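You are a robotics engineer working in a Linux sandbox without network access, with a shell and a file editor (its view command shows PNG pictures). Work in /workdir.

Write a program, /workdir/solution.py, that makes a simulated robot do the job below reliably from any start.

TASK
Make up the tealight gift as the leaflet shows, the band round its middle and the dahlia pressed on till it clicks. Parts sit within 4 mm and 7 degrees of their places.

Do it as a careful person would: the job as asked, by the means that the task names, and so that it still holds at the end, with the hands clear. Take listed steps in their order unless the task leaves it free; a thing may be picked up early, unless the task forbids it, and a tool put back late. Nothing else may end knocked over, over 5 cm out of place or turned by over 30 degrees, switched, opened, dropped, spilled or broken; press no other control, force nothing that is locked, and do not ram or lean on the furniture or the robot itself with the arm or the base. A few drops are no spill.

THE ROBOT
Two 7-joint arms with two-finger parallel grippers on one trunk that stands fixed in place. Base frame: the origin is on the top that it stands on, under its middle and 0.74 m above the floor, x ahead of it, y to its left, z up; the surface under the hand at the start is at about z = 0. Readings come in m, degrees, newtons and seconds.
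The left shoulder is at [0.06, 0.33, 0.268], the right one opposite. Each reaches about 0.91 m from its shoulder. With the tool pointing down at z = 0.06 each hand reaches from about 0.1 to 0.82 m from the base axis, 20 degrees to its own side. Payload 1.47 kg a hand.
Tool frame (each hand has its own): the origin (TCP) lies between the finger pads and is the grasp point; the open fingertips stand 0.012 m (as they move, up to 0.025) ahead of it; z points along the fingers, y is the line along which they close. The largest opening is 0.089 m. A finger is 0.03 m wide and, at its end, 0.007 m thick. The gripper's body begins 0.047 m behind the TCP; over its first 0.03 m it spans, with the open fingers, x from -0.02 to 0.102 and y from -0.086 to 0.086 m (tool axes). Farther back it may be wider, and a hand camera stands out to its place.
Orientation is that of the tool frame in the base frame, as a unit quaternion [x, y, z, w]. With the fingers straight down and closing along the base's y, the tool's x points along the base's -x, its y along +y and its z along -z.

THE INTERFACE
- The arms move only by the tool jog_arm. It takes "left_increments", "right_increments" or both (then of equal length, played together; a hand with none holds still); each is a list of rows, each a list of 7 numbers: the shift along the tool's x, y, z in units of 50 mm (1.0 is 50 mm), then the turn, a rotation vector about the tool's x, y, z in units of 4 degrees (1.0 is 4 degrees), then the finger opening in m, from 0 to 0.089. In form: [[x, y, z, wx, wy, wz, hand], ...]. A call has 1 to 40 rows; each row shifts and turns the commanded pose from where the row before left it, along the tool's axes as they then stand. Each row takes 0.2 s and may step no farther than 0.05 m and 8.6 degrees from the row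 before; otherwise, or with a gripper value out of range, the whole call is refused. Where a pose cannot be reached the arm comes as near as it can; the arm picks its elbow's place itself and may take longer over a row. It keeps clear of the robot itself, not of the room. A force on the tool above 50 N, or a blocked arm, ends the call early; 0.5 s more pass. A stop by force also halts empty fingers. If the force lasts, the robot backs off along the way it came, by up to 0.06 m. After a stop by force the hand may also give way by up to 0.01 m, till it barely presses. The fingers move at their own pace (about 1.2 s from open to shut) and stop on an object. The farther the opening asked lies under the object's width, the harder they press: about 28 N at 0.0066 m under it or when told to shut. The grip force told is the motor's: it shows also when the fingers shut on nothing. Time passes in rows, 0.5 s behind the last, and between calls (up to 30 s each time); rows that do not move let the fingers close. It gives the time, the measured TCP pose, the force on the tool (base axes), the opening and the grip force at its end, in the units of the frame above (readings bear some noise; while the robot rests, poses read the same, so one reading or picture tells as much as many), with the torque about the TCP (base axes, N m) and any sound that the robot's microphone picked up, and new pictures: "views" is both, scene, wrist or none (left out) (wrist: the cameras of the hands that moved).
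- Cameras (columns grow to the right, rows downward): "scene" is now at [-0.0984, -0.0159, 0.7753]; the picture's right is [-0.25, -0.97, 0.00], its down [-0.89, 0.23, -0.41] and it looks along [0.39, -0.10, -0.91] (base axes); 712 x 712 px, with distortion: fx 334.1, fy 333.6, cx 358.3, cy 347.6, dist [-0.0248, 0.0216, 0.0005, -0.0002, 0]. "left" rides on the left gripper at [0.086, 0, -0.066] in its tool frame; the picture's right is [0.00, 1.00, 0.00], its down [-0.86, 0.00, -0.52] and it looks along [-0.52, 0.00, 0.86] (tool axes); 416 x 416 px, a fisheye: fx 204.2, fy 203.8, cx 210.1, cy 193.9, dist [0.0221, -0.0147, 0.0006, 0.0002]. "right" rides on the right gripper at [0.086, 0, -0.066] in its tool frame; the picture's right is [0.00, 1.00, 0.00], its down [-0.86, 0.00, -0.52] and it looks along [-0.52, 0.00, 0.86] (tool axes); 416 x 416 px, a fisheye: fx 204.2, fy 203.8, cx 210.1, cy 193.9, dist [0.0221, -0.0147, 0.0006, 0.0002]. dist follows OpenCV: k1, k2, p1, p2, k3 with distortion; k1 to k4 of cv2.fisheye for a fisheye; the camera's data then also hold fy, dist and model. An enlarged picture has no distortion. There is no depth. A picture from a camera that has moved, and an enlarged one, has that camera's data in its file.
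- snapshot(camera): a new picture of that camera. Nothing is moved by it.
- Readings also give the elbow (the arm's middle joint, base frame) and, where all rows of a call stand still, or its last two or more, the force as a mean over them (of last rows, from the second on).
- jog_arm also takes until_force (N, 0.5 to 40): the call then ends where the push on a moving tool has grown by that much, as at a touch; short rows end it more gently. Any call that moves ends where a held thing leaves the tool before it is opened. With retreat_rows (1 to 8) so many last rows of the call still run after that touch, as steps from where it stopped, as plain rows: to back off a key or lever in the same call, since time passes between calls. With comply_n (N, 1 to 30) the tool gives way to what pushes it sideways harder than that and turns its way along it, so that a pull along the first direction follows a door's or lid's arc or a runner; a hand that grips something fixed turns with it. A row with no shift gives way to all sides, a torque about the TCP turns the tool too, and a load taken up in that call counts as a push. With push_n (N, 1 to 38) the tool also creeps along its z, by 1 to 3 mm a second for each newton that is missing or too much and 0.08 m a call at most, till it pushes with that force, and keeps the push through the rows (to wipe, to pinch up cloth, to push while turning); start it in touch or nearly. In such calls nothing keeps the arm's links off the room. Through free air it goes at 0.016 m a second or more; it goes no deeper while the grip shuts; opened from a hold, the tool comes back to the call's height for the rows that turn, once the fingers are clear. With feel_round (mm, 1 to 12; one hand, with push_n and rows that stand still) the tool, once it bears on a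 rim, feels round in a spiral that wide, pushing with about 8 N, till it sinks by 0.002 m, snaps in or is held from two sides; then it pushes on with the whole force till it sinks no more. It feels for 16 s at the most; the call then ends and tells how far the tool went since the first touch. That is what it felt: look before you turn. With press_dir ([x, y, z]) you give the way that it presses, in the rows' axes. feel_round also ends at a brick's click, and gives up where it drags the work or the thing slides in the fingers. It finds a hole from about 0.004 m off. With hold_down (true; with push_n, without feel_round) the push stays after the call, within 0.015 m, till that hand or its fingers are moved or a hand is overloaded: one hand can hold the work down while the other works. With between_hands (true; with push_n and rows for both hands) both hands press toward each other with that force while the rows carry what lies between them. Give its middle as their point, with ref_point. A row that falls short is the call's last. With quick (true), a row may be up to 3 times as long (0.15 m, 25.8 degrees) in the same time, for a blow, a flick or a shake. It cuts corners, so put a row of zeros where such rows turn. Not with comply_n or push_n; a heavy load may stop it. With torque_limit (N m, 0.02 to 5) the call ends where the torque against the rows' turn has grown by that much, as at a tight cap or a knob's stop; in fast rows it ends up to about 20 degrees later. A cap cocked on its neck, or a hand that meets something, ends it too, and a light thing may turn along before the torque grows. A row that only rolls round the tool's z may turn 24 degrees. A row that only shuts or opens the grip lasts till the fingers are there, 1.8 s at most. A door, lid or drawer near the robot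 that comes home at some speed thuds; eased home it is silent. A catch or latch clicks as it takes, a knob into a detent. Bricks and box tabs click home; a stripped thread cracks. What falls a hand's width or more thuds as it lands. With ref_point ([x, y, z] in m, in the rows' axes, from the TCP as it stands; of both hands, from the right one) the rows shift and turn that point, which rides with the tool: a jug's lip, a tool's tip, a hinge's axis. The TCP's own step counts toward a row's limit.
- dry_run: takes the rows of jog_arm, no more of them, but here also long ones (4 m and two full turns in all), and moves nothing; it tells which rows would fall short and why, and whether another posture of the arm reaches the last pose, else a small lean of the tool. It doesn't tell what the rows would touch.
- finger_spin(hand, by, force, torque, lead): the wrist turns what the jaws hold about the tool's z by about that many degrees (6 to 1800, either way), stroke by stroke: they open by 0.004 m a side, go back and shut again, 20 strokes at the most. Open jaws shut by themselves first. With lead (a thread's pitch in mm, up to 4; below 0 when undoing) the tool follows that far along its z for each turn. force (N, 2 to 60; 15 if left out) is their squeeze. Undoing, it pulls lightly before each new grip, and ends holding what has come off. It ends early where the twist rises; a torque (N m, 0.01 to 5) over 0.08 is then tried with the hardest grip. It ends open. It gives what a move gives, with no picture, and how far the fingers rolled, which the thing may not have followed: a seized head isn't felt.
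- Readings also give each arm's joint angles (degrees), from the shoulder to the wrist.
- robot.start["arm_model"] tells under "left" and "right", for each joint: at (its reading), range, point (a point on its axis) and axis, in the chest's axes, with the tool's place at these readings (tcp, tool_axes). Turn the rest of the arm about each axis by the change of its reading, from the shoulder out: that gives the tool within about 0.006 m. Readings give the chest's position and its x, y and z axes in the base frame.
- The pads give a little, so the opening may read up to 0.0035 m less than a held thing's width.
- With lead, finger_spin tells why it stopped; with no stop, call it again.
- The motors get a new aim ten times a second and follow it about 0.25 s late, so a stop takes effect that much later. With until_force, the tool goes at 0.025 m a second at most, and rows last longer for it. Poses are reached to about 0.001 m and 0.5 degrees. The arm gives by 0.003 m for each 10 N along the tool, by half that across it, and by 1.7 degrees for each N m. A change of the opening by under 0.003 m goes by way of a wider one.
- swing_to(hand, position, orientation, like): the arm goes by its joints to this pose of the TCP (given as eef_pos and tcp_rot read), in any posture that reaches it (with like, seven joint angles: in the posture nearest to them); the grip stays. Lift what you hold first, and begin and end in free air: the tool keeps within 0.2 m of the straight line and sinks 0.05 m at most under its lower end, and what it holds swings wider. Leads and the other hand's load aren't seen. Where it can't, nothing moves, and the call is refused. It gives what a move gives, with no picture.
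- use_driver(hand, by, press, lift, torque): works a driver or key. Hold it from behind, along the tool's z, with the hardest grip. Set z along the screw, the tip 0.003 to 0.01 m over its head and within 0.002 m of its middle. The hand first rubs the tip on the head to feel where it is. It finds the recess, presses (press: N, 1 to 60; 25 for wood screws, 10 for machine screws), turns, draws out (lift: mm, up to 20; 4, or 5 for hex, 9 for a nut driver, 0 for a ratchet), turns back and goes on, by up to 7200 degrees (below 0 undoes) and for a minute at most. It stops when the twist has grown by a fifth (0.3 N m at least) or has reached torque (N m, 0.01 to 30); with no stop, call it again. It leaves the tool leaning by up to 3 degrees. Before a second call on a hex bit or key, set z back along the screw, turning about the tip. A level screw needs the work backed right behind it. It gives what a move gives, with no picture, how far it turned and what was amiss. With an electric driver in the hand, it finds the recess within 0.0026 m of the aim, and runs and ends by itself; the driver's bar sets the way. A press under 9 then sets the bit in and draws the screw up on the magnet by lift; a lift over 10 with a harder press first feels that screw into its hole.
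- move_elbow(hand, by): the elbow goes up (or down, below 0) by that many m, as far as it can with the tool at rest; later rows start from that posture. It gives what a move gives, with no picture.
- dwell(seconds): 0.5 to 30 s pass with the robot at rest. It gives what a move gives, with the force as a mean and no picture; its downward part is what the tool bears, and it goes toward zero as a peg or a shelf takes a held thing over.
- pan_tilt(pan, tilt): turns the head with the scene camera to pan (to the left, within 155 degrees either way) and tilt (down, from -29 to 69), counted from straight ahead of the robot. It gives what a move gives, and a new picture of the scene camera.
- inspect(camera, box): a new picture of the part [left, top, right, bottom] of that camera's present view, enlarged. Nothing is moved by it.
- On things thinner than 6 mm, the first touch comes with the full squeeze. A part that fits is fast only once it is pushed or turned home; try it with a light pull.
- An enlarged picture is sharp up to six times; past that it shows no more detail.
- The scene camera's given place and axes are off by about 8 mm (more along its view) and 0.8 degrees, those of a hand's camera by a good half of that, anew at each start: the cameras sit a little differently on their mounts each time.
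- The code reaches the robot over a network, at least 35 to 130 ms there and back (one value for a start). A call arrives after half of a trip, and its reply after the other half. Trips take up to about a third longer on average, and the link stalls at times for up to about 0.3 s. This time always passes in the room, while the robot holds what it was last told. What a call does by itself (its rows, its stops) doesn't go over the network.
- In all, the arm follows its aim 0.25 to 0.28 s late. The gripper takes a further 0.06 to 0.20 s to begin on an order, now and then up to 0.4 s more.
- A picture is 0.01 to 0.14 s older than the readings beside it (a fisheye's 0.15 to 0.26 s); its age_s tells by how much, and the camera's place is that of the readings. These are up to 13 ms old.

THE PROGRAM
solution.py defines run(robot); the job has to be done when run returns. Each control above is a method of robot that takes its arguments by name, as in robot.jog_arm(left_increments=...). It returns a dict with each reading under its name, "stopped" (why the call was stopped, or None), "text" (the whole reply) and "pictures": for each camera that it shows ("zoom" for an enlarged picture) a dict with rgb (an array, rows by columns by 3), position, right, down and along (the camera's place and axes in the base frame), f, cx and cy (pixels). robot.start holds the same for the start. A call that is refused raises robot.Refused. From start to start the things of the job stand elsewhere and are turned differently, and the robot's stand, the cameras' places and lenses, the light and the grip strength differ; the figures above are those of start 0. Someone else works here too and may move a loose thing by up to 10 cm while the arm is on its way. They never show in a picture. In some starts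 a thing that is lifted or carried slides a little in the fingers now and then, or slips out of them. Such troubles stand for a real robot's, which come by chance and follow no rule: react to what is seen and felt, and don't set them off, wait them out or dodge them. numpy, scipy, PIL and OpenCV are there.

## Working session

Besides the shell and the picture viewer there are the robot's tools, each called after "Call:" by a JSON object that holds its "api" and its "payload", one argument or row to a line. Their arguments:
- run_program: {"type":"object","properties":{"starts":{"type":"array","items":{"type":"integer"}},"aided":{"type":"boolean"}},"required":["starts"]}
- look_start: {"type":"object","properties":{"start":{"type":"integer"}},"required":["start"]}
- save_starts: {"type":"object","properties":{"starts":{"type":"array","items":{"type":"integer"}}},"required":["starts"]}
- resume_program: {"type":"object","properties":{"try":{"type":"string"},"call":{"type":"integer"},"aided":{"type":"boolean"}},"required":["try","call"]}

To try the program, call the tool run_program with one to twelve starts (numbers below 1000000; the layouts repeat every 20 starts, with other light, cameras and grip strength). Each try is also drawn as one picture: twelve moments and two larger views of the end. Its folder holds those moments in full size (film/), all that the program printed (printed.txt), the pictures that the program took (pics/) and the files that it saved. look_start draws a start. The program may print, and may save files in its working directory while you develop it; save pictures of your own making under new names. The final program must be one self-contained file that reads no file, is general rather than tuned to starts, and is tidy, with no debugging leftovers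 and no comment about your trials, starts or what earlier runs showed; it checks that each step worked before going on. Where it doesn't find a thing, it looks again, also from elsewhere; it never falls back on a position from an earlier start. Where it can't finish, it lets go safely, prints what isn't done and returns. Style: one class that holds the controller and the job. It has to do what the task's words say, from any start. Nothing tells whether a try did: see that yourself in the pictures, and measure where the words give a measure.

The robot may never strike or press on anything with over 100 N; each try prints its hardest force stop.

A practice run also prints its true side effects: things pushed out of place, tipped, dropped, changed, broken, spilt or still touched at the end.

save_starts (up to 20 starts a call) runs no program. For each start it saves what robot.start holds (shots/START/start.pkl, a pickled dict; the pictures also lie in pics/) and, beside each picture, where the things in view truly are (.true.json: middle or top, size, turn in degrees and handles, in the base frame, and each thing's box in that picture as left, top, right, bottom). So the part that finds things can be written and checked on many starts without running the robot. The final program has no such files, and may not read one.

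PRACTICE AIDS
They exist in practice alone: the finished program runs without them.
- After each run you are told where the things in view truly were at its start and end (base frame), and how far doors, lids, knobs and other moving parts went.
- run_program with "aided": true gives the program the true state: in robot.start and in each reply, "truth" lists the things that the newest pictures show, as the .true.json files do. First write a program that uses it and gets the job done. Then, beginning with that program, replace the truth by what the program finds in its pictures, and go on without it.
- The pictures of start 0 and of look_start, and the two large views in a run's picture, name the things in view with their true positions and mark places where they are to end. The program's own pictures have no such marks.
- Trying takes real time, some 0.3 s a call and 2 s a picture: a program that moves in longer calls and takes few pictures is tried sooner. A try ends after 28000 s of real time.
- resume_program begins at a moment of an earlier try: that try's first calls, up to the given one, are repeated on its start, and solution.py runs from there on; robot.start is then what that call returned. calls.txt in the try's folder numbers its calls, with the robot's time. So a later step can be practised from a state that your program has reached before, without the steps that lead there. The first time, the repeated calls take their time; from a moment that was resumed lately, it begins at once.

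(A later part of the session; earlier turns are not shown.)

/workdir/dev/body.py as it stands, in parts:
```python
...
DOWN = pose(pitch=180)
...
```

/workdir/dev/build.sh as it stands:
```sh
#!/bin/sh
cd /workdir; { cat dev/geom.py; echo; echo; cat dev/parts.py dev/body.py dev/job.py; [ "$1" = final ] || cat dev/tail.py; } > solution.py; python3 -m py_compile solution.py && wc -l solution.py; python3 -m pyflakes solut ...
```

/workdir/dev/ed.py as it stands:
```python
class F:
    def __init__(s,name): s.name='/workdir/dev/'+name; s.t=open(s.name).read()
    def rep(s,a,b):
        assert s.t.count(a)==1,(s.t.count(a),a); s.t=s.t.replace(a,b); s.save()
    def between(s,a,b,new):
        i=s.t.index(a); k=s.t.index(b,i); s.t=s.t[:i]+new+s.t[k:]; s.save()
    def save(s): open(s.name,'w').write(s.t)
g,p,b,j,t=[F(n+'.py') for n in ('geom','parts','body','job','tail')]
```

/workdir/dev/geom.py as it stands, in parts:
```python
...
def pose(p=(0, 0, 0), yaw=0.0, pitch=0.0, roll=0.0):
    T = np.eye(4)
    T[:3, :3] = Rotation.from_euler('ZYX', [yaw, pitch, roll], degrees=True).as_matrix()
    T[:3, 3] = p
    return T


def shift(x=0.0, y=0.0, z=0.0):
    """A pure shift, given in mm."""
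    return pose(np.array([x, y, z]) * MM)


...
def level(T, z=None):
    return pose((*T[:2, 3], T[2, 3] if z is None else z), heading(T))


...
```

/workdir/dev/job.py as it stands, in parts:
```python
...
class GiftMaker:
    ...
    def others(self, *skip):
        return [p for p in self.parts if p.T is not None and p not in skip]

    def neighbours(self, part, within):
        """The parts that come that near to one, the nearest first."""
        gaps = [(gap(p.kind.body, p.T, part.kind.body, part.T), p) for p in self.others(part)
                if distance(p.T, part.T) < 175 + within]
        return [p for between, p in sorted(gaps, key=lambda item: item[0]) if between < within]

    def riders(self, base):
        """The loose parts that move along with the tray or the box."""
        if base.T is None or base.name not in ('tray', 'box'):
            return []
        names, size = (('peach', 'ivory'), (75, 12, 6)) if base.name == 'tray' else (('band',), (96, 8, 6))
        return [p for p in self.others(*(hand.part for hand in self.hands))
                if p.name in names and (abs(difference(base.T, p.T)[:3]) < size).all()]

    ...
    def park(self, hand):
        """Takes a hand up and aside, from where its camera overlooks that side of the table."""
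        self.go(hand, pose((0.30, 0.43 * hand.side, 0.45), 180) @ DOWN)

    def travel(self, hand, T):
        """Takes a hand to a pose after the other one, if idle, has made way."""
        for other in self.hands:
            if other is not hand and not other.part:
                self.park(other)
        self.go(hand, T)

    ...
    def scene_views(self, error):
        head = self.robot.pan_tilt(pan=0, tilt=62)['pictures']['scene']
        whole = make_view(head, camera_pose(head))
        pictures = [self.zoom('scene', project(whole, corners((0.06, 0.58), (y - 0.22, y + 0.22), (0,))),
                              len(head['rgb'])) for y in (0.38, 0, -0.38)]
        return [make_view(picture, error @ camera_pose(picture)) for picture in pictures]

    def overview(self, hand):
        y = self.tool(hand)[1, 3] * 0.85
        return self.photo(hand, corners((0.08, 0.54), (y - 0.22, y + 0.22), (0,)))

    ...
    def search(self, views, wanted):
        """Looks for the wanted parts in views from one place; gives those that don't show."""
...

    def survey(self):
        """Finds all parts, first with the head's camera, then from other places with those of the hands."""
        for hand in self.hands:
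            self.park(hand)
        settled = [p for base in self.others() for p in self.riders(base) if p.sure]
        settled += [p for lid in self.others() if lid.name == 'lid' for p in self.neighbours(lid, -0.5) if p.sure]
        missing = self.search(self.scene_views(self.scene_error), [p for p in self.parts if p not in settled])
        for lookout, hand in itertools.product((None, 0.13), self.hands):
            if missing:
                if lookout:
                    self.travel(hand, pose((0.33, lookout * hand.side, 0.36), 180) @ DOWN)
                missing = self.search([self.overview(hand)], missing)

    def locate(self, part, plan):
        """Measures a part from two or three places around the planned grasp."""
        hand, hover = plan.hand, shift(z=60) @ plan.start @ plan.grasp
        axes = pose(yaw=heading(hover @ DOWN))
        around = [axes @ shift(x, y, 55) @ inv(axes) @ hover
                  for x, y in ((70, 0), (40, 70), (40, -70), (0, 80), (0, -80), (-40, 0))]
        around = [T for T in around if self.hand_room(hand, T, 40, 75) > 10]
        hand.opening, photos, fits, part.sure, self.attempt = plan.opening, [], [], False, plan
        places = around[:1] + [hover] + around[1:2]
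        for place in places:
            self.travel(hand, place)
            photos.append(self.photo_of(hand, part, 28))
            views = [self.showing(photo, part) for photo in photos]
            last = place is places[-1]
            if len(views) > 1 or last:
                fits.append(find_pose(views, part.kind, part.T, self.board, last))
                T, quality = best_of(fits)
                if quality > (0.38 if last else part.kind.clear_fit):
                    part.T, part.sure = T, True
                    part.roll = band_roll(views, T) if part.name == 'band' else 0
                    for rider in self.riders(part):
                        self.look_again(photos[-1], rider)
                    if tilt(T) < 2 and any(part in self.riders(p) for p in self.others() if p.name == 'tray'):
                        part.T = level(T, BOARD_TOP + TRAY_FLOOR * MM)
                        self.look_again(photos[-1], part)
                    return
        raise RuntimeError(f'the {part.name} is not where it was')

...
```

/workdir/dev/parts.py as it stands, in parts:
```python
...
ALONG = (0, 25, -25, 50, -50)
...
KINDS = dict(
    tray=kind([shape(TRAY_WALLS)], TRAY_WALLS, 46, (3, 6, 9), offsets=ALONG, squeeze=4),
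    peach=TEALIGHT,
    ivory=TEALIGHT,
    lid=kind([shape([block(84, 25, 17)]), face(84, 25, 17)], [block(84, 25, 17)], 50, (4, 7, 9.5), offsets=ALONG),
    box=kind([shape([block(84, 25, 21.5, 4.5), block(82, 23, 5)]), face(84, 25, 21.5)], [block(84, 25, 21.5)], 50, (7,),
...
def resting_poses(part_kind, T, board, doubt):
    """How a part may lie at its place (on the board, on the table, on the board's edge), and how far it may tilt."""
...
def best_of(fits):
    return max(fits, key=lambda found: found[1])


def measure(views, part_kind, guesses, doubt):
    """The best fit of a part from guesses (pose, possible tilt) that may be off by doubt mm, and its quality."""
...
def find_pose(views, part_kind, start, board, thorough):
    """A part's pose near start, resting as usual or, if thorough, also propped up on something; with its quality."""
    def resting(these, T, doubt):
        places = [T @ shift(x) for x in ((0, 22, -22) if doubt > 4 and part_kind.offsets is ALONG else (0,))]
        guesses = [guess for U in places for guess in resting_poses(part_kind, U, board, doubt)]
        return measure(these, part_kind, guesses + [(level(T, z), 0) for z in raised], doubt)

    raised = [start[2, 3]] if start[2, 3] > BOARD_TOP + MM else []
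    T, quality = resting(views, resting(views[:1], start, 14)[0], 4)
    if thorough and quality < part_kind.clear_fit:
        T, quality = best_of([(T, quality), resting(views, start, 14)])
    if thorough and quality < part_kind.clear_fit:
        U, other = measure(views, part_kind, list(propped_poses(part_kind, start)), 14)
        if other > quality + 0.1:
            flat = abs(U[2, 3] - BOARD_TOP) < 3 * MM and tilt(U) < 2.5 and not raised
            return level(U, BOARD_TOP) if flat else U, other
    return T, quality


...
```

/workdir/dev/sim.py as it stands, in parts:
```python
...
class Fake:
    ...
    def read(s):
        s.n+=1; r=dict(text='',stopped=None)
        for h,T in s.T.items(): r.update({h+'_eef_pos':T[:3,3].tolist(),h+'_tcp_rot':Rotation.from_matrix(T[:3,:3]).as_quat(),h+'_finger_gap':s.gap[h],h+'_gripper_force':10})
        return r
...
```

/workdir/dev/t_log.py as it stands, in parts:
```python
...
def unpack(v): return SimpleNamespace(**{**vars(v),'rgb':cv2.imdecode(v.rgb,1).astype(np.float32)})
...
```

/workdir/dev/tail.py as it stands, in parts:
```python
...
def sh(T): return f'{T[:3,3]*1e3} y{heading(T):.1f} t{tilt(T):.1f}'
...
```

Call:
{"api": "run_program", "payload": {
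  "starts": [153,162,184,189,191,193,188,190,177,171,172,173]
}}

```text
start 153: the program ran to its end; ended at 543 s after 432 calls; force stops 0; side effects: none; picture: runs/043_start153/film.png
truly, at the start (base frame, m): slim card tray middle [0.291, 0.148, 0.018], turned 143.0 degrees; peach tealight middle [0.357, -0.144, 0.017], turned -2.0 degrees; ivory tealight middle [0.357, 0.295, 0.017], turned 107.0 degrees; ivory tealight middle [0.436, -0.056, 0.017], turned 81.0 degrees; peach tealight middle [0.463, 0.197, 0.017], turned -68.0 degrees; slim flowered lid middle [0.197, -0.142, 0.016], turned 92.0 degrees; ribbon band middle [0.423, -0.304, 0.023], turned -145.0 degrees; paper dahlia middle [0.392, -0.213, 0.016], turned -105.0 degrees; black project board middle [0.359, -0.028, 0.004], turned -90.0 degrees; leaflet middle [0.634, -0.05, 0.133], turned -90.0 degrees
truly, at the end (base frame, m): slim card tray middle [0.329, -0.001, 0.02], turned 91.0 degrees; peach tealight middle [0.329, -0.061, 0.02], turned -1.0 degrees; ivory tealight middle [0.328, -0.021, 0.02], turned 107.0 degrees; ivory tealight middle [0.329, 0.019, 0.02], turned 80.0 degrees; peach tealight middle [0.328, 0.06, 0.02], turned -68.0 degrees; slim flowered lid middle [0.329, -0.001, 0.023], turned 91.0 degrees; ribbon band middle [0.329, -0.001, 0.023], turned -90.0 degrees; paper dahlia middle [0.329, -0.001, 0.042], turned -120.0 degrees
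Trouble with the peach tealights: the fingers met something beside the peach.
Trouble with the ivory tealights: the tray is not where it was.
The gift is made up.

start 162: the program ran to its end; ended at 543 s after 398 calls; force stops 0; side effects: none; picture: runs/043_start162/film.png
truly, at the start (base frame, m): slim card tray middle [0.193, -0.016, 0.018], turned -59.0 degrees; peach tealight middle [0.454, 0.141, 0.017], turned 72.0 degrees; ivory tealight middle [0.458, 0.065, 0.017], turned 171.0 degrees; ivory tealight middle [0.399, -0.154, 0.017], turned 165.0 degrees; peach tealight middle [0.244, 0.169, 0.017], turned -100.0 degrees; slim flowered lid middle [0.42, -0.332, 0.016], turned -46.0 degrees; ribbon band middle [0.303, -0.225, 0.023], turned -147.0 degrees; paper dahlia middle [0.224, -0.272, 0.016], turned 132.0 degrees; black project board middle [0.355, -0.086, 0.004], turned -90.0 degrees; leaflet middle [0.634, -0.1, 0.133], turned -90.0 degrees
truly, at the end (base frame, m): slim card tray middle [0.329, 0.001, 0.02], turned -90.0 degrees; peach tealight middle [0.328, -0.059, 0.02], turned 72.0 degrees; ivory tealight middle [0.329, 0.023, 0.02], turned 169.0 degrees; ivory tealight middle [0.329, -0.018, 0.02], turned 165.0 degrees; peach tealight middle [0.329, 0.061, 0.02], turned -101.0 degrees; slim flowered lid middle [0.329, 0.001, 0.023], turned 90.0 degrees; ribbon band middle [0.329, 0.001, 0.023], turned -90.0 degrees; paper dahlia middle [0.329, 0.001, 0.042], turned 119.0 degrees
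Trouble with the band: the band slipped out of the fingers.
The gift is made up.

start 184: the program ran to its end; ended at 511 s after 371 calls; force stops 0; side effects: none; picture: runs/043_start184/film.png
truly, at the start (base frame, m): slim card tray middle [0.301, -0.118, 0.018], turned -61.0 degrees; peach tealight middle [0.259, 0.256, 0.017], turned 45.0 degrees; ivory tealight middle [0.196, -0.008, 0.015], turned 38.0 degrees; ivory tealight middle [0.214, 0.122, 0.017], turned 17.0 degrees; peach tealight middle [0.385, 0.19, 0.017], turned 145.0 degrees; slim flowered lid middle [0.351, 0.049, 0.016], turned 36.0 degrees; ribbon band middle [0.492, -0.221, 0.023], turned 45.0 degrees; paper dahlia middle [0.19, -0.201, 0.011], turned 122.0 degrees; black project board middle [0.361, -0.1, 0.004], turned -90.0 degrees; leaflet middle [0.634, -0.1, 0.133], turned -90.0 degrees
truly, at the end (base frame, m): slim card tray middle [0.3, 0.121, 0.02], turned -90.0 degrees; peach tealight middle [0.299, 0.18, 0.02], turned 45.0 degrees; ivory tealight middle [0.3, 0.141, 0.02], turned 33.0 degrees; ivory tealight middle [0.299, 0.101, 0.02], turned 16.0 degrees; peach tealight middle [0.299, 0.06, 0.02], turned 145.0 degrees; slim flowered lid middle [0.3, 0.12, 0.023], turned 90.0 degrees; ribbon band middle [0.299, 0.12, 0.023], turned 90.0 degrees; paper dahlia middle [0.299, 0.12, 0.042], turned 150.0 degrees
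The gift is made up.

start 189: the program ran to its end; ended at 535 s after 420 calls; force stops 0; side effects: none; picture: runs/043_start189/film.png
truly, at the start (base frame, m): slim card tray middle [0.426, 0.051, 0.018], turned 13.0 degrees; peach tealight middle [0.367, 0.171, 0.017], turned -58.0 degrees; ivory tealight middle [0.439, 0.133, 0.017], turned 56.0 degrees; ivory tealight middle [0.44, 0.241, 0.017], turned 25.0 degrees; peach tealight middle [0.419, -0.048, 0.017], turned -28.0 degrees; slim flowered lid middle [0.191, -0.139, 0.016], turned -117.0 degrees; ribbon band middle [0.461, -0.131, 0.023], turned 178.0 degrees; paper dahlia middle [0.302, -0.188, 0.016], turned 102.0 degrees; leaflet middle [0.634, 0.0, 0.133], turned -90.0 degrees; black project board middle [0.359, -0.031, 0.004], turned -90.0 degrees
truly, at the end (base frame, m): slim card tray middle [0.327, 0.005, 0.02], turned 90.0 degrees; peach tealight middle [0.327, 0.065, 0.02], turned -58.0 degrees; ivory tealight middle [0.327, -0.014, 0.02], turned 56.0 degrees; ivory tealight middle [0.327, 0.026, 0.02], turned 32.0 degrees; peach tealight middle [0.327, -0.055, 0.02], turned -29.0 degrees; slim flowered lid middle [0.327, 0.005, 0.023], turned -90.0 degrees; ribbon band middle [0.327, 0.004, 0.023], turned 89.0 degrees; paper dahlia middle [0.327, 0.004, 0.042], turned 89.0 degrees
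Trouble with the ivory tealights: the fingers missed the ivory.
The gift is made up.

start 191: the program ran to its end; ended at 607 s after 482 calls; force stops 0; side effects: none; picture: runs/043_start191/film.png
truly, at the start (base frame, m): slim card tray middle [0.204, 0.055, 0.018], turned 89.0 degrees; peach tealight middle [0.361, 0.138, 0.017], turned -81.0 degrees; ivory tealight middle [0.372, 0.202, 0.017], turned -116.0 degrees; ivory tealight middle [0.319, 0.3, 0.017], turned 133.0 degrees; peach tealight middle [0.196, 0.307, 0.017], turned 101.0 degrees; slim flowered lid middle [0.117, 0.02, 0.014], turned 101.0 degrees; ribbon band middle [0.236, -0.192, 0.023], turned 99.0 degrees; paper dahlia middle [0.4, -0.169, 0.016], turned -42.0 degrees; leaflet middle [0.584, -0.063, 0.133], turned -91.0 degrees; black project board middle [0.291, -0.034, 0.004], turned -91.0 degrees
truly, at the end (base frame, m): slim card tray middle [0.327, -0.001, 0.02], turned 90.0 degrees; peach tealight middle [0.327, 0.06, 0.02], turned -81.0 degrees; ivory tealight middle [0.326, 0.019, 0.02], turned -118.0 degrees; ivory tealight middle [0.327, -0.022, 0.02], turned 131.0 degrees; peach tealight middle [0.327, -0.061, 0.02], turned 102.0 degrees; slim flowered lid middle [0.327, -0.001, 0.023], turned 90.0 degrees; ribbon band middle [0.326, 0.0, 0.023], turned 89.0 degrees; paper dahlia middle [0.326, 0.0, 0.042], turned -31.0 degrees
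Trouble with the peach tealights: the fingers missed the peach.
Trouble with the peach tealights: the right hand fell short of its goal.
The gift is made up.

start 193: the program ran to its end; ended at 497 s after 373 calls; force stops 0; side effects: none; picture: runs/043_start193/film.png
truly, at the start (base frame, m): slim card tray middle [0.291, 0.148, 0.018], turned 143.0 degrees; peach tealight middle [0.357, -0.143, 0.017], turned -2.0 degrees; ivory tealight middle [0.357, 0.296, 0.017], turned 107.0 degrees; ivory tealight middle [0.436, -0.056, 0.017], turned 81.0 degrees; peach tealight middle [0.462, 0.197, 0.017], turned -68.0 degrees; slim flowered lid middle [0.197, -0.142, 0.016], turned 92.0 degrees; ribbon band middle [0.423, -0.304, 0.023], turned -145.0 degrees; paper dahlia middle [0.392, -0.213, 0.016], turned -105.0 degrees; black project board middle [0.359, -0.027, 0.004], turned -90.0 degrees; leaflet middle [0.634, -0.05, 0.133], turned -90.0 degrees
truly, at the end (base frame, m): slim card tray middle [0.331, 0.003, 0.02], turned 91.0 degrees; peach tealight middle [0.332, -0.057, 0.02], turned -2.0 degrees; ivory tealight middle [0.331, -0.017, 0.02], turned 107.0 degrees; ivory tealight middle [0.331, 0.023, 0.02], turned 81.0 degrees; peach tealight middle [0.33, 0.064, 0.02], turned -68.0 degrees; slim flowered lid middle [0.331, 0.003, 0.023], turned 91.0 degrees; ribbon band middle [0.331, 0.004, 0.023], turned -89.0 degrees; paper dahlia middle [0.331, 0.004, 0.042], turned -120.0 degrees
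The gift is made up.

start 188: the program ran to its end; ended at 591 s after 413 calls; force stops 0; side effects: none; picture: runs/043_start188/film.png
truly, at the start (base frame, m): slim card tray middle [0.406, -0.077, 0.018], turned 95.0 degrees; peach tealight middle [0.218, 0.142, 0.017], turned 82.0 degrees; ivory tealight middle [0.206, 0.338, 0.017], turned 6.0 degrees; ivory tealight middle [0.198, 0.051, 0.016], turned 94.0 degrees; peach tealight middle [0.195, 0.268, 0.015], turned -156.0 degrees; slim flowered lid middle [0.431, 0.279, 0.016], turned 89.0 degrees; ribbon band middle [0.446, -0.222, 0.023], turned 102.0 degrees; paper dahlia middle [0.266, -0.085, 0.016], turned -110.0 degrees; black project board middle [0.361, 0.05, 0.004], turned -90.0 degrees; leaflet middle [0.634, 0.05, 0.133], turned -90.0 degrees
truly, at the end (base frame, m): slim card tray middle [0.37, -0.003, 0.02], turned 90.0 degrees; peach tealight middle [0.37, -0.064, 0.02], turned 80.0 degrees; ivory tealight middle [0.37, 0.017, 0.02], turned 11.0 degrees; ivory tealight middle [0.37, -0.023, 0.02], turned 94.0 degrees; peach tealight middle [0.37, 0.057, 0.02], turned -157.0 degrees; slim flowered lid middle [0.371, -0.002, 0.023], turned 90.0 degrees; ribbon band middle [0.37, -0.004, 0.023], turned 90.0 degrees; paper dahlia middle [0.37, -0.004, 0.042], turned -120.0 degrees
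Trouble with the ivory tealights: the ivory slipped out of the fingers.
Trouble with the lid: the lid slipped out of the fingers.
The gift is made up.

start 190: the program ran to its end; ended at 515 s after 370 calls; force stops 0; side effects: none; picture: runs/043_start190/film.png
truly, at the start (base frame, m): slim card tray middle [0.449, 0.066, 0.018], turned -91.0 degrees; peach tealight middle [0.293, 0.244, 0.017], turned -79.0 degrees; ivory tealight middle [0.142, 0.161, 0.014], turned -171.0 degrees; ivory tealight middle [0.205, 0.055, 0.017], turned -2.0 degrees; peach tealight middle [0.379, 0.102, 0.017], turned -32.0 degrees; slim flowered lid middle [0.219, -0.189, 0.016], turned -176.0 degrees; ribbon band middle [0.434, -0.168, 0.023], turned -71.0 degrees; paper dahlia middle [0.228, -0.331, 0.016], turned 125.0 degrees; leaflet middle [0.584, -0.05, 0.133], turned -90.0 degrees; black project board middle [0.311, -0.05, 0.004], turned -90.0 degrees
truly, at the end (base frame, m): slim card tray middle [0.328, -0.038, 0.02], turned -90.0 degrees; peach tealight middle [0.328, 0.022, 0.02], turned -79.0 degrees; ivory tealight middle [0.328, -0.017, 0.02], turned 174.0 degrees; ivory tealight middle [0.328, -0.058, 0.02], turned -2.0 degrees; peach tealight middle [0.328, -0.098, 0.02], turned -33.0 degrees; slim flowered lid middle [0.328, -0.038, 0.023], turned -90.0 degrees; ribbon band middle [0.329, -0.038, 0.023], turned -90.0 degrees; paper dahlia middle [0.329, -0.038, 0.042], turned 120.0 degrees
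Trouble with the tray: the tray is not where it was.
The gift is made up.

start 177: the program ran to its end; ended at 902 s after 577 calls; force stops 0; side effects: none; picture: runs/043_start177/film.png
truly, at the start (base frame, m): slim card tray middle [0.24, -0.198, 0.018], turned -113.0 degrees; peach tealight middle [0.385, 0.34, 0.017], turned 167.0 degrees; ivory tealight middle [0.207, -0.02, 0.017], turned -22.0 degrees; ivory tealight middle [0.318, 0.085, 0.017], turned 113.0 degrees; peach tealight middle [0.473, 0.135, 0.017], turned -52.0 degrees; slim flowered lid middle [0.452, -0.031, 0.016], turned 127.0 degrees; ribbon band middle [0.168, 0.089, 0.013], turned 165.0 degrees; paper dahlia middle [0.351, -0.217, 0.016], turned 16.0 degrees; black project board middle [0.361, 0.0, 0.004], turned -90.0 degrees; leaflet middle [0.634, 0.0, 0.133], turned -90.0 degrees
truly, at the end (base frame, m): slim card tray middle [0.3, 0.341, 0.018], turned -90.0 degrees; peach tealight middle [0.299, 0.281, 0.019], turned 167.0 degrees; ivory tealight middle [0.301, 0.32, 0.019], turned -21.0 degrees; ivory tealight middle [0.3, 0.359, 0.019], turned 113.0 degrees; peach tealight middle [0.3, 0.401, 0.019], turned -54.0 degrees; slim flowered lid middle [0.3, 0.341, 0.021], turned 90.0 degrees; ribbon band middle [0.25, 0.525, 0.015], turned 83.0 degrees; paper dahlia middle [0.351, -0.217, 0.016], turned 16.0 degrees
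Trouble with the band: the fingers missed the band.
Trouble with the band: the band is not where it was.
Trouble with the band: the band can't be moved from where it lies.
Trouble with the band: the band is not where it was.
Trouble with the band: the band is not where it was.
Trouble with the band: the band is not where it was.
Trouble with the band: the band is not where it was.
Trouble with the band: the band is not where it was.
Trouble with the band: the band is not where it was.
Trouble with the band: the band is not where it was.
Trouble with the band: the band is not where it was.
Trouble with the band: the band is not where it was.
Trouble with the band: the band is not where it was.
Trouble with the band: the band is not where it was.
Trouble with the band: the band is not where it was.
Not done: the band, and whatever follows it on the leaflet.

start 171: the program ran to its end; ended at 633 s after 479 calls; force stops 0; side effects: none; picture: runs/043_start171/film.png
truly, at the start (base frame, m): slim card tray middle [0.204, 0.055, 0.018], turned 89.0 degrees; peach tealight middle [0.361, 0.138, 0.017], turned -81.0 degrees; ivory tealight middle [0.372, 0.202, 0.017], turned -116.0 degrees; ivory tealight middle [0.319, 0.3, 0.017], turned 133.0 degrees; peach tealight middle [0.196, 0.307, 0.017], turned 101.0 degrees; slim flowered lid middle [0.117, 0.02, 0.014], turned 101.0 degrees; ribbon band middle [0.236, -0.192, 0.023], turned 99.0 degrees; paper dahlia middle [0.4, -0.169, 0.016], turned -42.0 degrees; leaflet middle [0.584, -0.063, 0.133], turned -91.0 degrees; black project board middle [0.291, -0.034, 0.004], turned -91.0 degrees
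truly, at the end (base frame, m): slim card tray middle [0.329, 0.002, 0.02], turned 89.0 degrees; peach tealight middle [0.329, 0.063, 0.02], turned -78.0 degrees; ivory tealight middle [0.329, 0.023, 0.02], turned -118.0 degrees; ivory tealight middle [0.329, -0.017, 0.02], turned 132.0 degrees; peach tealight middle [0.328, -0.057, 0.02], turned 169.0 degrees; slim flowered lid middle [0.329, 0.002, 0.023], turned 89.0 degrees; ribbon band middle [0.329, 0.003, 0.023], turned 89.0 degrees; paper dahlia middle [0.329, 0.003, 0.042], turned -31.0 degrees
Trouble with the peach tealights: the fingers missed the peach.
Trouble with the band: the band slipped out of the fingers.
The gift is made up.

start 172: the program ran to its end; ended at 580 s after 441 calls; force stops 0; side effects: none; picture: runs/043_start172/film.png
truly, at the start (base frame, m): slim card tray middle [0.212, -0.148, 0.018], turned 16.0 degrees; peach tealight middle [0.208, 0.059, 0.017], turned 105.0 degrees; ivory tealight middle [0.446, 0.062, 0.017], turned -93.0 degrees; ivory tealight middle [0.308, -0.019, 0.017], turned -22.0 degrees; peach tealight middle [0.293, 0.044, 0.017], turned 85.0 degrees; slim flowered lid middle [0.452, -0.353, 0.016], turned 89.0 degrees; ribbon band middle [0.223, -0.046, 0.023], turned -26.0 degrees; paper dahlia middle [0.359, -0.197, 0.016], turned -83.0 degrees; black project board middle [0.35, -0.101, 0.004], turned -89.0 degrees; leaflet middle [0.634, -0.1, 0.133], turned -90.0 degrees
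truly, at the end (base frame, m): slim card tray middle [0.37, 0.121, 0.02], turned 91.0 degrees; peach tealight middle [0.369, 0.179, 0.02], turned 104.0 degrees; ivory tealight middle [0.37, 0.1, 0.02], turned -96.0 degrees; ivory tealight middle [0.37, 0.139, 0.02], turned -20.0 degrees; peach tealight middle [0.371, 0.061, 0.02], turned 85.0 degrees; slim flowered lid middle [0.37, 0.121, 0.023], turned 91.0 degrees; ribbon band middle [0.37, 0.121, 0.023], turned 92.0 degrees; paper dahlia middle [0.37, 0.121, 0.042], turned -89.0 degrees
Trouble with the tray: the tray is not where it was.
Trouble with the ivory tealights: the fingers missed the ivory.
Trouble with the band: stopped in row 7 (left hand): the held thing left the tool; the commanded pose is now the measured one.
While letting go: the band slipped out of the fingers.
The gift is made up.

start 173: the program ran to its end; ended at 527 s after 387 calls; force stops 0; side effects: none; picture: runs/043_start173/film.png
truly, at the start (base frame, m): slim card tray middle [0.291, 0.148, 0.018], turned 143.0 degrees; peach tealight middle [0.357, -0.144, 0.017], turned -2.0 degrees; ivory tealight middle [0.357, 0.295, 0.017], turned 107.0 degrees; ivory tealight middle [0.436, -0.056, 0.017], turned 81.0 degrees; peach tealight middle [0.463, 0.197, 0.017], turned -68.0 degrees; slim flowered lid middle [0.197, -0.142, 0.016], turned 92.0 degrees; ribbon band middle [0.423, -0.304, 0.023], turned -145.0 degrees; paper dahlia middle [0.392, -0.213, 0.016], turned -105.0 degrees; leaflet middle [0.634, -0.05, 0.133], turned -90.0 degrees; black project board middle [0.359, -0.028, 0.004], turned -90.0 degrees
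truly, at the end (base frame, m): slim card tray middle [0.329, 0.003, 0.02], turned 90.0 degrees; peach tealight middle [0.329, -0.058, 0.02], turned -2.0 degrees; ivory tealight middle [0.328, -0.018, 0.02], turned 107.0 degrees; ivory tealight middle [0.327, 0.023, 0.02], turned 80.0 degrees; peach tealight middle [0.329, 0.063, 0.02], turned -73.0 degrees; slim flowered lid middle [0.328, 0.003, 0.023], turned 90.0 degrees; ribbon band middle [0.328, 0.003, 0.023], turned -91.0 degrees; paper dahlia middle [0.328, 0.003, 0.042], turned -91.0 degrees
Trouble with the ivory tealights: the ivory slipped out of the fingers.
Trouble with the band: the band slipped out of the fingers.
The gift is made up.
```

```bash
cd /workdir; grep -n "band" runs/043_start177/log.txt | sed -n 1,75p | cut -c1-170
```

```text
10:[50 66s]   found band [172.  88.   8.] y166.0 t0.0 0.61
102:[262 314s] STEP the band
103:[262 314s]  plan band 2 0.2s l c48 o73 lean10 off-0 j7 51 -> [299.9 454.8  -0. ] y-90.0 t0.0
104:[270 325s]   pose band 2 [170.3  88.2   0. ] y165.3 t0.0 0.88 moved 1.7
105:[270 325s]  plan band 16 0.1s NONE
106:[270 325s]  plan band 16 0.1s NONE
107:[270 325s]  plan band 16 0.2s l c33 o73 lean10 off-0 j7 51 -> [402.   79.8   8. ] y90.0 t0.0
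108:[273 329s]   look band [ 0.3 -0.1  0.2] 0.98
109:[277 335s]  held band gap 54.5 16.3N
111:[283 345s] STEP the band
112:[283 345s]  plan band 2 0.1s l c27 o73 lean10 off0 j7 -54 -> [299.9 454.8  -0. ] y90.0 t0.0
113:[289 350s]   pose band 2 [402.2  80.4   8. ] y90.0 t0.0 0.98 moved 0.5
114:[289 350s]  plan band 16 0.1s l c114 o73 lean50 off12 j7 -55 -> [442.   52.   20.2] y90.0 t70.0
115:[289 350s]  plan band 16 0.1s NONE
116:[294 357s]   look band [-0.1  0.1 -0. ] 0.97
117:[297 363s]  held band gap 54.6 16.8N
119:[303 373s] STEP the band
120:[303 373s]  plan band 2 0.1s l c29 o73 lean10 off0 j7 -53 -> [299.9 454.8  -0. ] y90.0 t0.0
121:[311 380s]   pose band 2 [442.   33.8   8. ] y90.1 t0.0 1.0 moved 4.1
122:[311 380s]  plan band 2 0.1s l c28 o73 lean10 off0 j7 -52 -> [299.9 454.8  -0. ] y90.0 t0.0
123:[314 383s]   look band [-0.3 -0.1  0.1] 1.0
124:[318 389s]  held band gap 54.4 16.4N
126:[324 401s] STEP the band
127:[324 401s]  plan band 2 0.0s l c15 o73 lean10 off-0 j7 62 -> [299.9 454.8  -0. ] y-90.0 t0.0
128:[332 411s]   pose band 2 [300.1 454.5   0. ] y89.6 t0.0 0.99 moved 0.5
129:[332 411s] STEP the band
133:[342 434s]  plan band 0 0.0s l c29 o73 lean16 off-4 j7 61
134:[346 439s]   look band [ 0.2 -0.1 -0. ] 0.99
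136:[352 448s] TROUBLE in grasp the fingers missed the band
139:[362 459s]   found band [252. 522.   8.] y54.0 t0.0 0.71
141:[362 459s] STEP the band
144:[369 471s] STEP the band
145:[369 471s]  plan band 2 0.0s l c41 o73 lean10 off-0 j7 9 -> [299.9 454.8  -0. ] y-90.0 t0.0
146:[378 483s]   pose band 2 [257.6 534.2   0. ] y-129.8 t0.0 0.29 moved 13.4
147:[381 486s]   pose band 3 [252.6 524.5   0. ] y-115.6 t0.0 0.32 moved 2.6
148:[381 486s] TROUBLE in locate the band is not where it was
151:[386 504s]   found band [252. 522.   8.] y56.0 t0.0 0.72
153:[386 504s] STEP the band
154:[386 504s]  plan band 2 0.0s l c118 o73 lean10 off-0 j7 11 -> [299.9 454.8  -0. ] y-90.0 t0.0
155:[393 514s]   pose band 2 [251.9 522.8   0. ] y-118.3 t0.0 0.25 moved 0.8
156:[396 518s]   pose band 3 [247.9 511.7  10.7] y-102.2 t81.2 0.51 moved 11.1
157:[396 518s]  plan band 16 0.0s NONE
158:[396 518s]  plan band 16 0.0s NONE
159:[396 518s]  plan band 16 0.1s NONE
160:[396 518s]  plan band 16 0.0s NONE
161:[396 518s]  plan band 16 0.0s NONE
162:[396 518s]  plan band 16 0.1s NONE
163:[396 518s]  plan band 16 0.0s NONE
164:[396 518s]  plan band 16 0.0s NONE
165:[396 518s]  plan band 16 0.1s NONE
166:[396 518s]  plan band 16 0.0s NONE
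167:[396 518s]  plan band 16 0.0s NONE
168:[396 518s]  plan band 16 0.1s NONE
169:[396 518s] TROUBLE in set_aside the band can't be moved from where it lies
172:[401 536s]   found band [252. 522.   8.] y54.0 t0.0 0.71
174:[401 536s] STEP the band
175:[401 536s]  plan band 2 0.0s l c195 o73 lean0 off-0 j7 9 -> [299.9 454.8  -0. ] y-90.0 t0.0
176:[408 545s]   pose band 2 [258.9 532.4  -0. ] y-128.0 t0.0 0.29 moved 12.5
177:[411 548s]   pose band 3 [259.1 532.1  -0. ] y-127.4 t0.0 0.3 moved 12.3
178:[411 548s] TROUBLE in locate the band is not where it was
181:[416 567s]   found band [252. 522.   8.] y54.0 t0.0 0.71
183:[416 567s] STEP the band
184:[416 567s]  plan band 2 0.0s l c262 o73 lean20 off-1 j7 9 -> [299.9 454.8  -0. ] y-90.0 t0.0
185:[423 576s]   pose band 2 [257.  534.4  -0. ] y-127.1 t0.0 0.29 moved 13.4
186:[426 580s]   pose band 3 [252.5 524.6  -0. ] y-117.3 t0.0 0.25 moved 2.6
187:[426 580s] TROUBLE in locate the band is not where it was
190:[431 597s]   found band [252. 522.   8.] y54.0 t0.0 0.71
192:[431 597s] STEP the band
193:[431 597s]  plan band 2 0.0s l c333 o73 lean0 off-0 j7 9 -> [299.9 454.8  -0. ] y-90.0 t0.0
194:[438 607s]   pose band 2 [254.2 536.5  -0. ] y-128.7 t0.0 0.31 moved 14.6
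195:[441 611s]   pose band 3 [254.1 536.5   0. ] y-128.7 t0.0 0.27 moved 14.6
196:[441 611s] TROUBLE in locate the band is not where it was
199:[446 630s]   found band [252. 522.   8.] y56.0 t0.0 0.72
201:[446 630s] STEP the band
202:[446 630s]  plan band 2 0.0s l c398 o73 lean20 off-1 j7 11 -> [299.9 454.8  -0. ] y-90.0 t0.0
```

View /workdir/runs/043_start177/film.png

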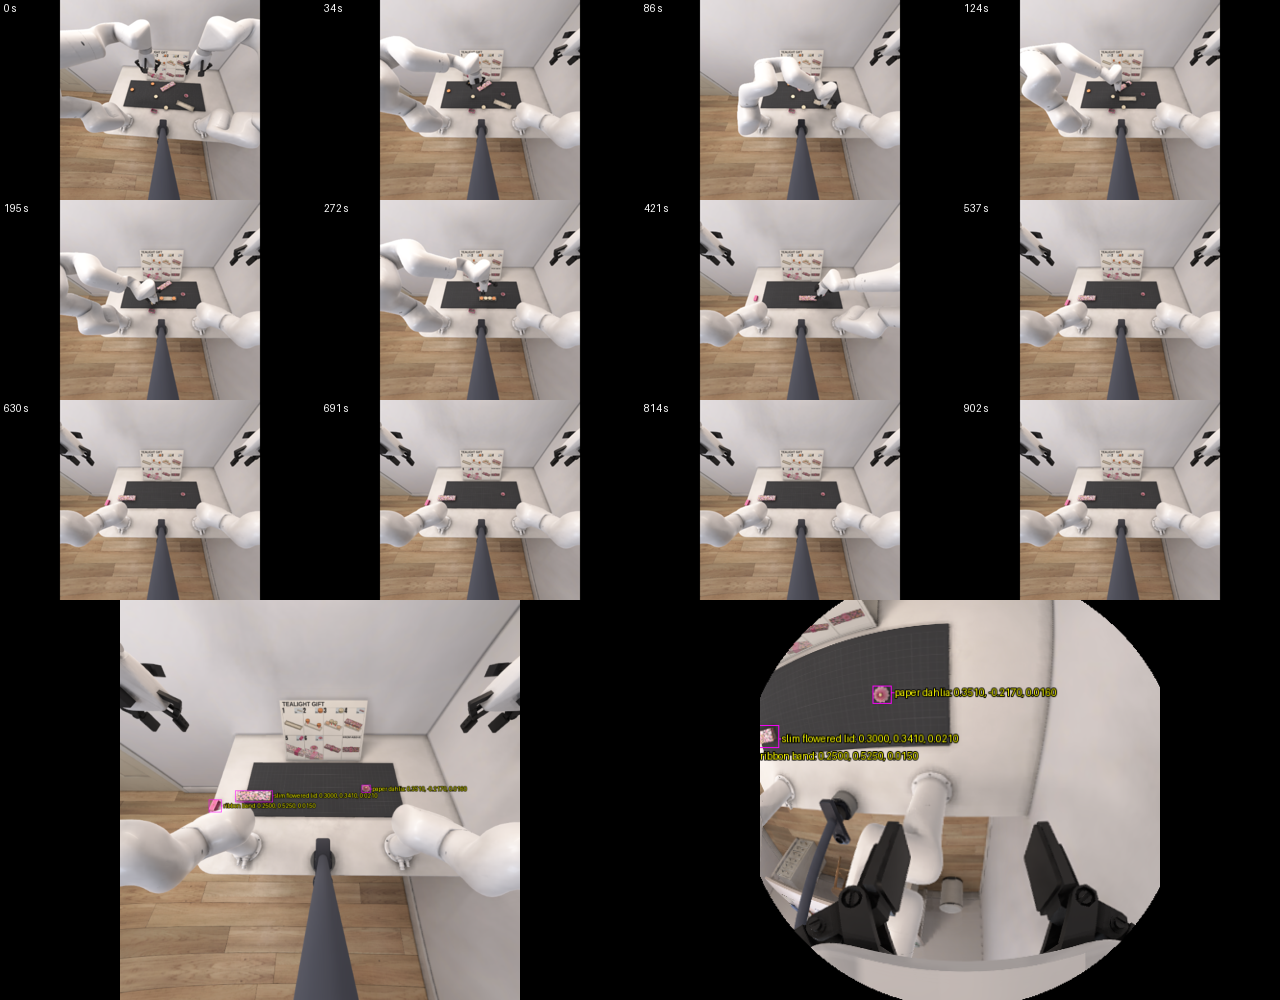

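```bash
cd /workdir; sed -n 128,150p runs/043_start177/log.txt | cut -c1-170; python3 dev/t_log.py 043_start177 381 396; cat dev/t_log.py; ls runs/043_start177/pics | wc -l; ls runs/043_start177/pics | sed -n 1,5p
```

```text
[332 411s]   pose band 2 [300.1 454.5   0. ] y89.6 t0.0 0.99 moved 0.5
[332 411s] STEP the band
[332 411s]  plan box 0 0.0s r c88 o68 lean16 off-72 j7 130
[338 421s]   look box [ 0.2 -0.  -0.1] 0.89
[341 427s]  held box gap 49.8 21.7N
[342 434s]  plan band 0 0.0s l c29 o73 lean16 off-4 j7 61
[346 439s]   look band [ 0.2 -0.1 -0. ] 0.99
[347 439s]   look box [-0.9 -0.1  0.1] 0.92
[352 448s] TROUBLE in grasp the fingers missed the band
[362 459s]   found box [302. 340.   8.] y88.0 t0.0 0.55
[362 459s]   found dahlia [ 354. -220.    8.] y0.0 t0.0 0.65
[362 459s]   found band [252. 522.   8.] y54.0 t0.0 0.71
[362 459s] missing [] 1.3s
[362 459s] STEP the band
[362 459s]  plan box 0 0.0s r c53 o68 lean10 off25 j7 -19
[369 471s]   pose box 2 [299.9 341.1   8. ] y89.8 t0.0 0.95 moved 2.4
[369 471s] STEP the band
[369 471s]  plan band 2 0.0s l c41 o73 lean10 off-0 j7 9 -> [299.9 454.8  -0. ] y-90.0 t0.0
[378 483s]   pose band 2 [257.6 534.2   0. ] y-129.8 t0.0 0.29 moved 13.4
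[381 486s]   pose band 3 [252.6 524.5   0. ] y-115.6 t0.0 0.32 moved 2.6
[381 486s] TROUBLE in locate the band is not where it was
[386 504s]   found box [302. 340.   8.] y88.0 t0.0 0.55
[386 504s]   found dahlia [ 354. -218.    8.] y0.0 t0.0 0.65
1 381 pose band [252.6  524.51   0.  ] [-115.55    0.     -0.  ] 0.32
2 381 pose band [252.6  524.51   0.  ] [-115.55    0.     -0.  ] 0.32
3 381 pose band [252.6  524.51   0.  ] [-115.55    0.     -0.  ] 0.32
4 396 pose band [247.91 511.71  10.75] [-111.04  -81.05   10.31] 0.51
5 396 pose band [247.91 511.71  10.75] [-111.04  -81.05   10.31] 0.51
6 396 pose band [247.91 511.71  10.75] [-111.04  -81.05   10.31] 0.51
exec(open('/workdir/dev/lib.py').read())
run=glob.glob(f"/workdir/runs/*{sys.argv[1]}")[-1] if "_" in sys.argv[1] else glob.glob(f"/workdir/runs/{int(sys.argv[1]):03d}_*")[0]
L=pickle.load(open(run+'/log.pkl','rb'))
def unpack(v): return SimpleNamespace(**{**vars(v),'rgb':cv2.imdecode(v.rgb,1).astype(np.float32)})
if __name__=='__main__':
    ns=[int(a) for a in sys.argv[2:]]
    ims=[]
    for l in L:
        if l['n'] in ns:
            for v in l['views']:
                v=unpack(v); m=BOARD if l['model']=='board' else KINDS[l['model']].outline
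                ims.append(draw(v,m,l['T'])); print(len(ims),l['n'],l['tag'],l['model'],sh(l['T']),round(l['q'],2))
    c=min(3,len(ims)) if len(ims)!=4 else 2
    montage(ims,c,1400//c if c>1 else 900)
356
000_left.json
000_left.png
000_right.json
000_right.png
000_scene.json
```

View /workdir/pics/m.png

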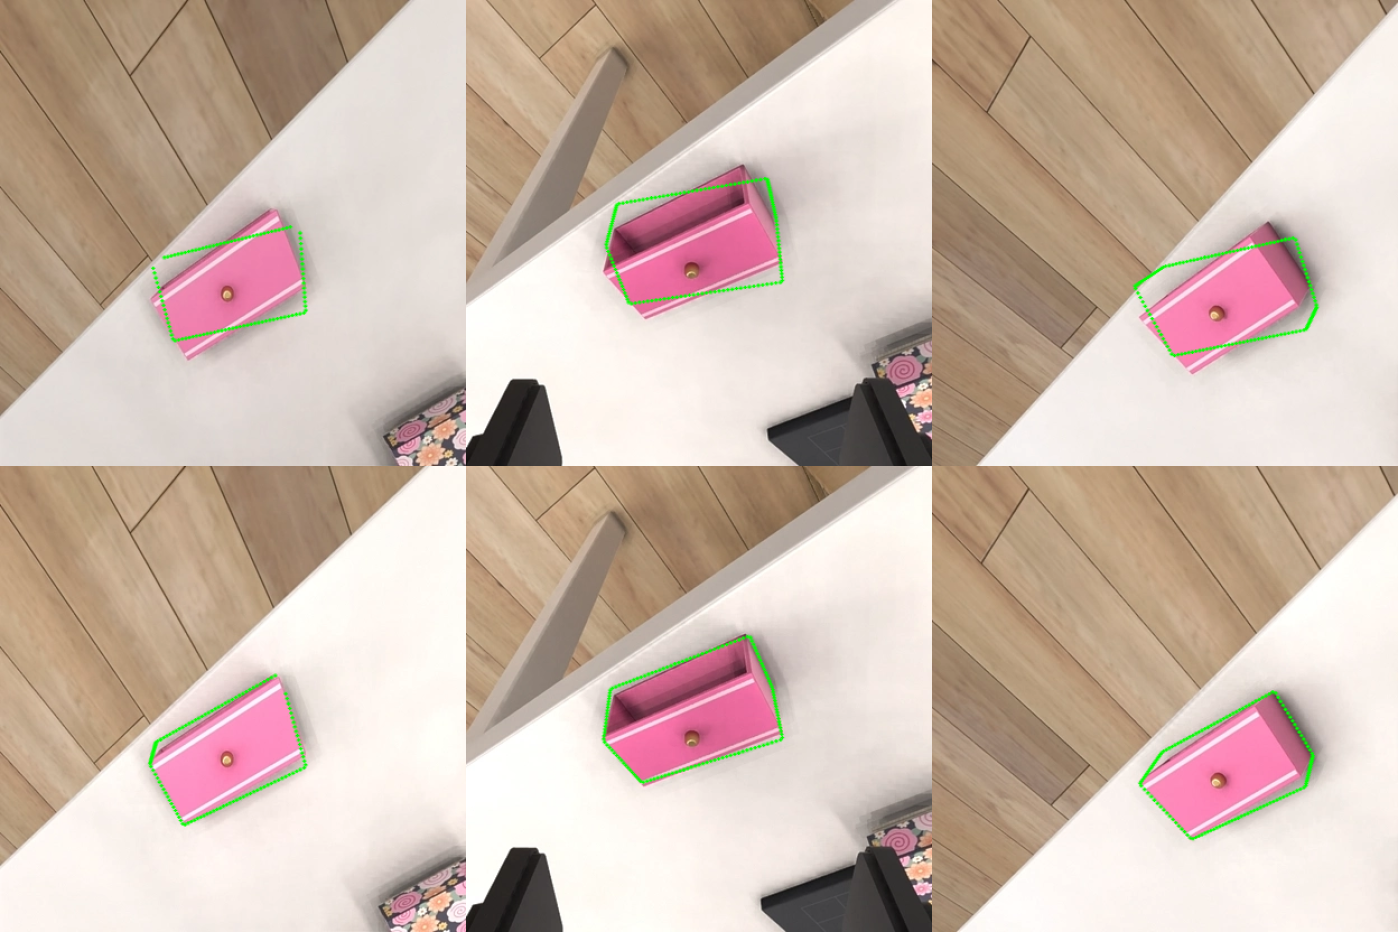

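```bash
cd /workdir; cat > /tmp/e.py <<'EOF'
exec(open('/workdir/dev/ed.py').read())
p.between("    def resting(these, T, doubt):", "    raised = [start", '''    def resting(these, T, doubt, yaws=(0,)):
        slides = (0, 22, -22) if doubt > 4 and part_kind.offsets is ALONG else (0,)
        guesses = [guess for x, yaw in itertools.product(slides, yaws)
                   for guess in resting_poses(part_kind, T @ shift(x) @ pose(yaw=yaw), board, doubt)]
        return measure(these, part_kind, guesses + [(level(T, z), 0) for z in raised], doubt)

''')
p.rep("""        T, quality = best_of([(T, quality), resting(views, start, 14)])
""", """        yaws = range(0, 180, 15) if part_kind is KINDS['band'] else (0,)
        T, quality = best_of([(T, quality), resting(views, start, 14, yaws)])
""")
j.between("    def survey(self):", "    def locate(", '''    def survey(self):
        """Finds all parts with the head's camera; with those of the hands where it misses one or misleads."""
        def look_from(hand, y, wanted):
            self.travel(hand, pose((0.33, np.clip(y, -0.43, 0.43), 0.36), 180) @ DOWN)
            return self.search([self.overview(hand)], wanted)

        for hand in self.hands:
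            self.park(hand)
        settled = [p for base in self.others() for p in self.riders(base) if p.sure]
        settled += [p for lid in self.others() if lid.name == 'lid' for p in self.neighbours(lid, -0.5) if p.sure]
        missing = self.search(self.scene_views(self.scene_error), [p for p in self.parts if p not in settled])
        for part in self.others(*missing):
            if not part.sure and len(part.failed) % 3 == 2:
                look_from(self.hands[int(part.T[1, 3] < 0)], part.T[1, 3], [part])
        for y, hand in itertools.product((0.43, 0.13), self.hands):
            if missing:
                missing = look_from(hand, y * hand.side, missing)

''')
EOF
cp dev/job.py /tmp/job_before.py; python3 /tmp/e.py; dev/build.sh; cat > /tmp/t4.py <<'EOF'
import sys,time
sys.argv=['x','043_start177']; __name__='x'
exec(open('/workdir/dev/t_log.py').read())
for l in L:
    if l['tag']=='pose' and l['n']>375 and l['n']<450 and len(l['views'])==3:
        t=time.time(); T,q=find_pose([unpack(v) for v in l['views']],KINDS['band'],l['T0'],l['B'],True); print(l['n'],sh(T),round(q,2),round(time.time()-t))
EOF
python3 /tmp/t4.py
```

```text
1629 solution.py
381 [250.5  524.61   0.  ] [-97.13  -0.     0.  ] 1.0 4
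396 [250.4  524.54   0.  ] [-97.13  -0.     0.  ] 1.0 4
411 [250.48 524.61   0.  ] [-97.13   0.     0.  ] 1.0 4
426 [250.53 524.8    0.  ] [-97.17  -0.     0.  ] 0.98 4
441 [250.44 524.66   0.  ] [-97.14   0.     0.  ] 1.0 4
```

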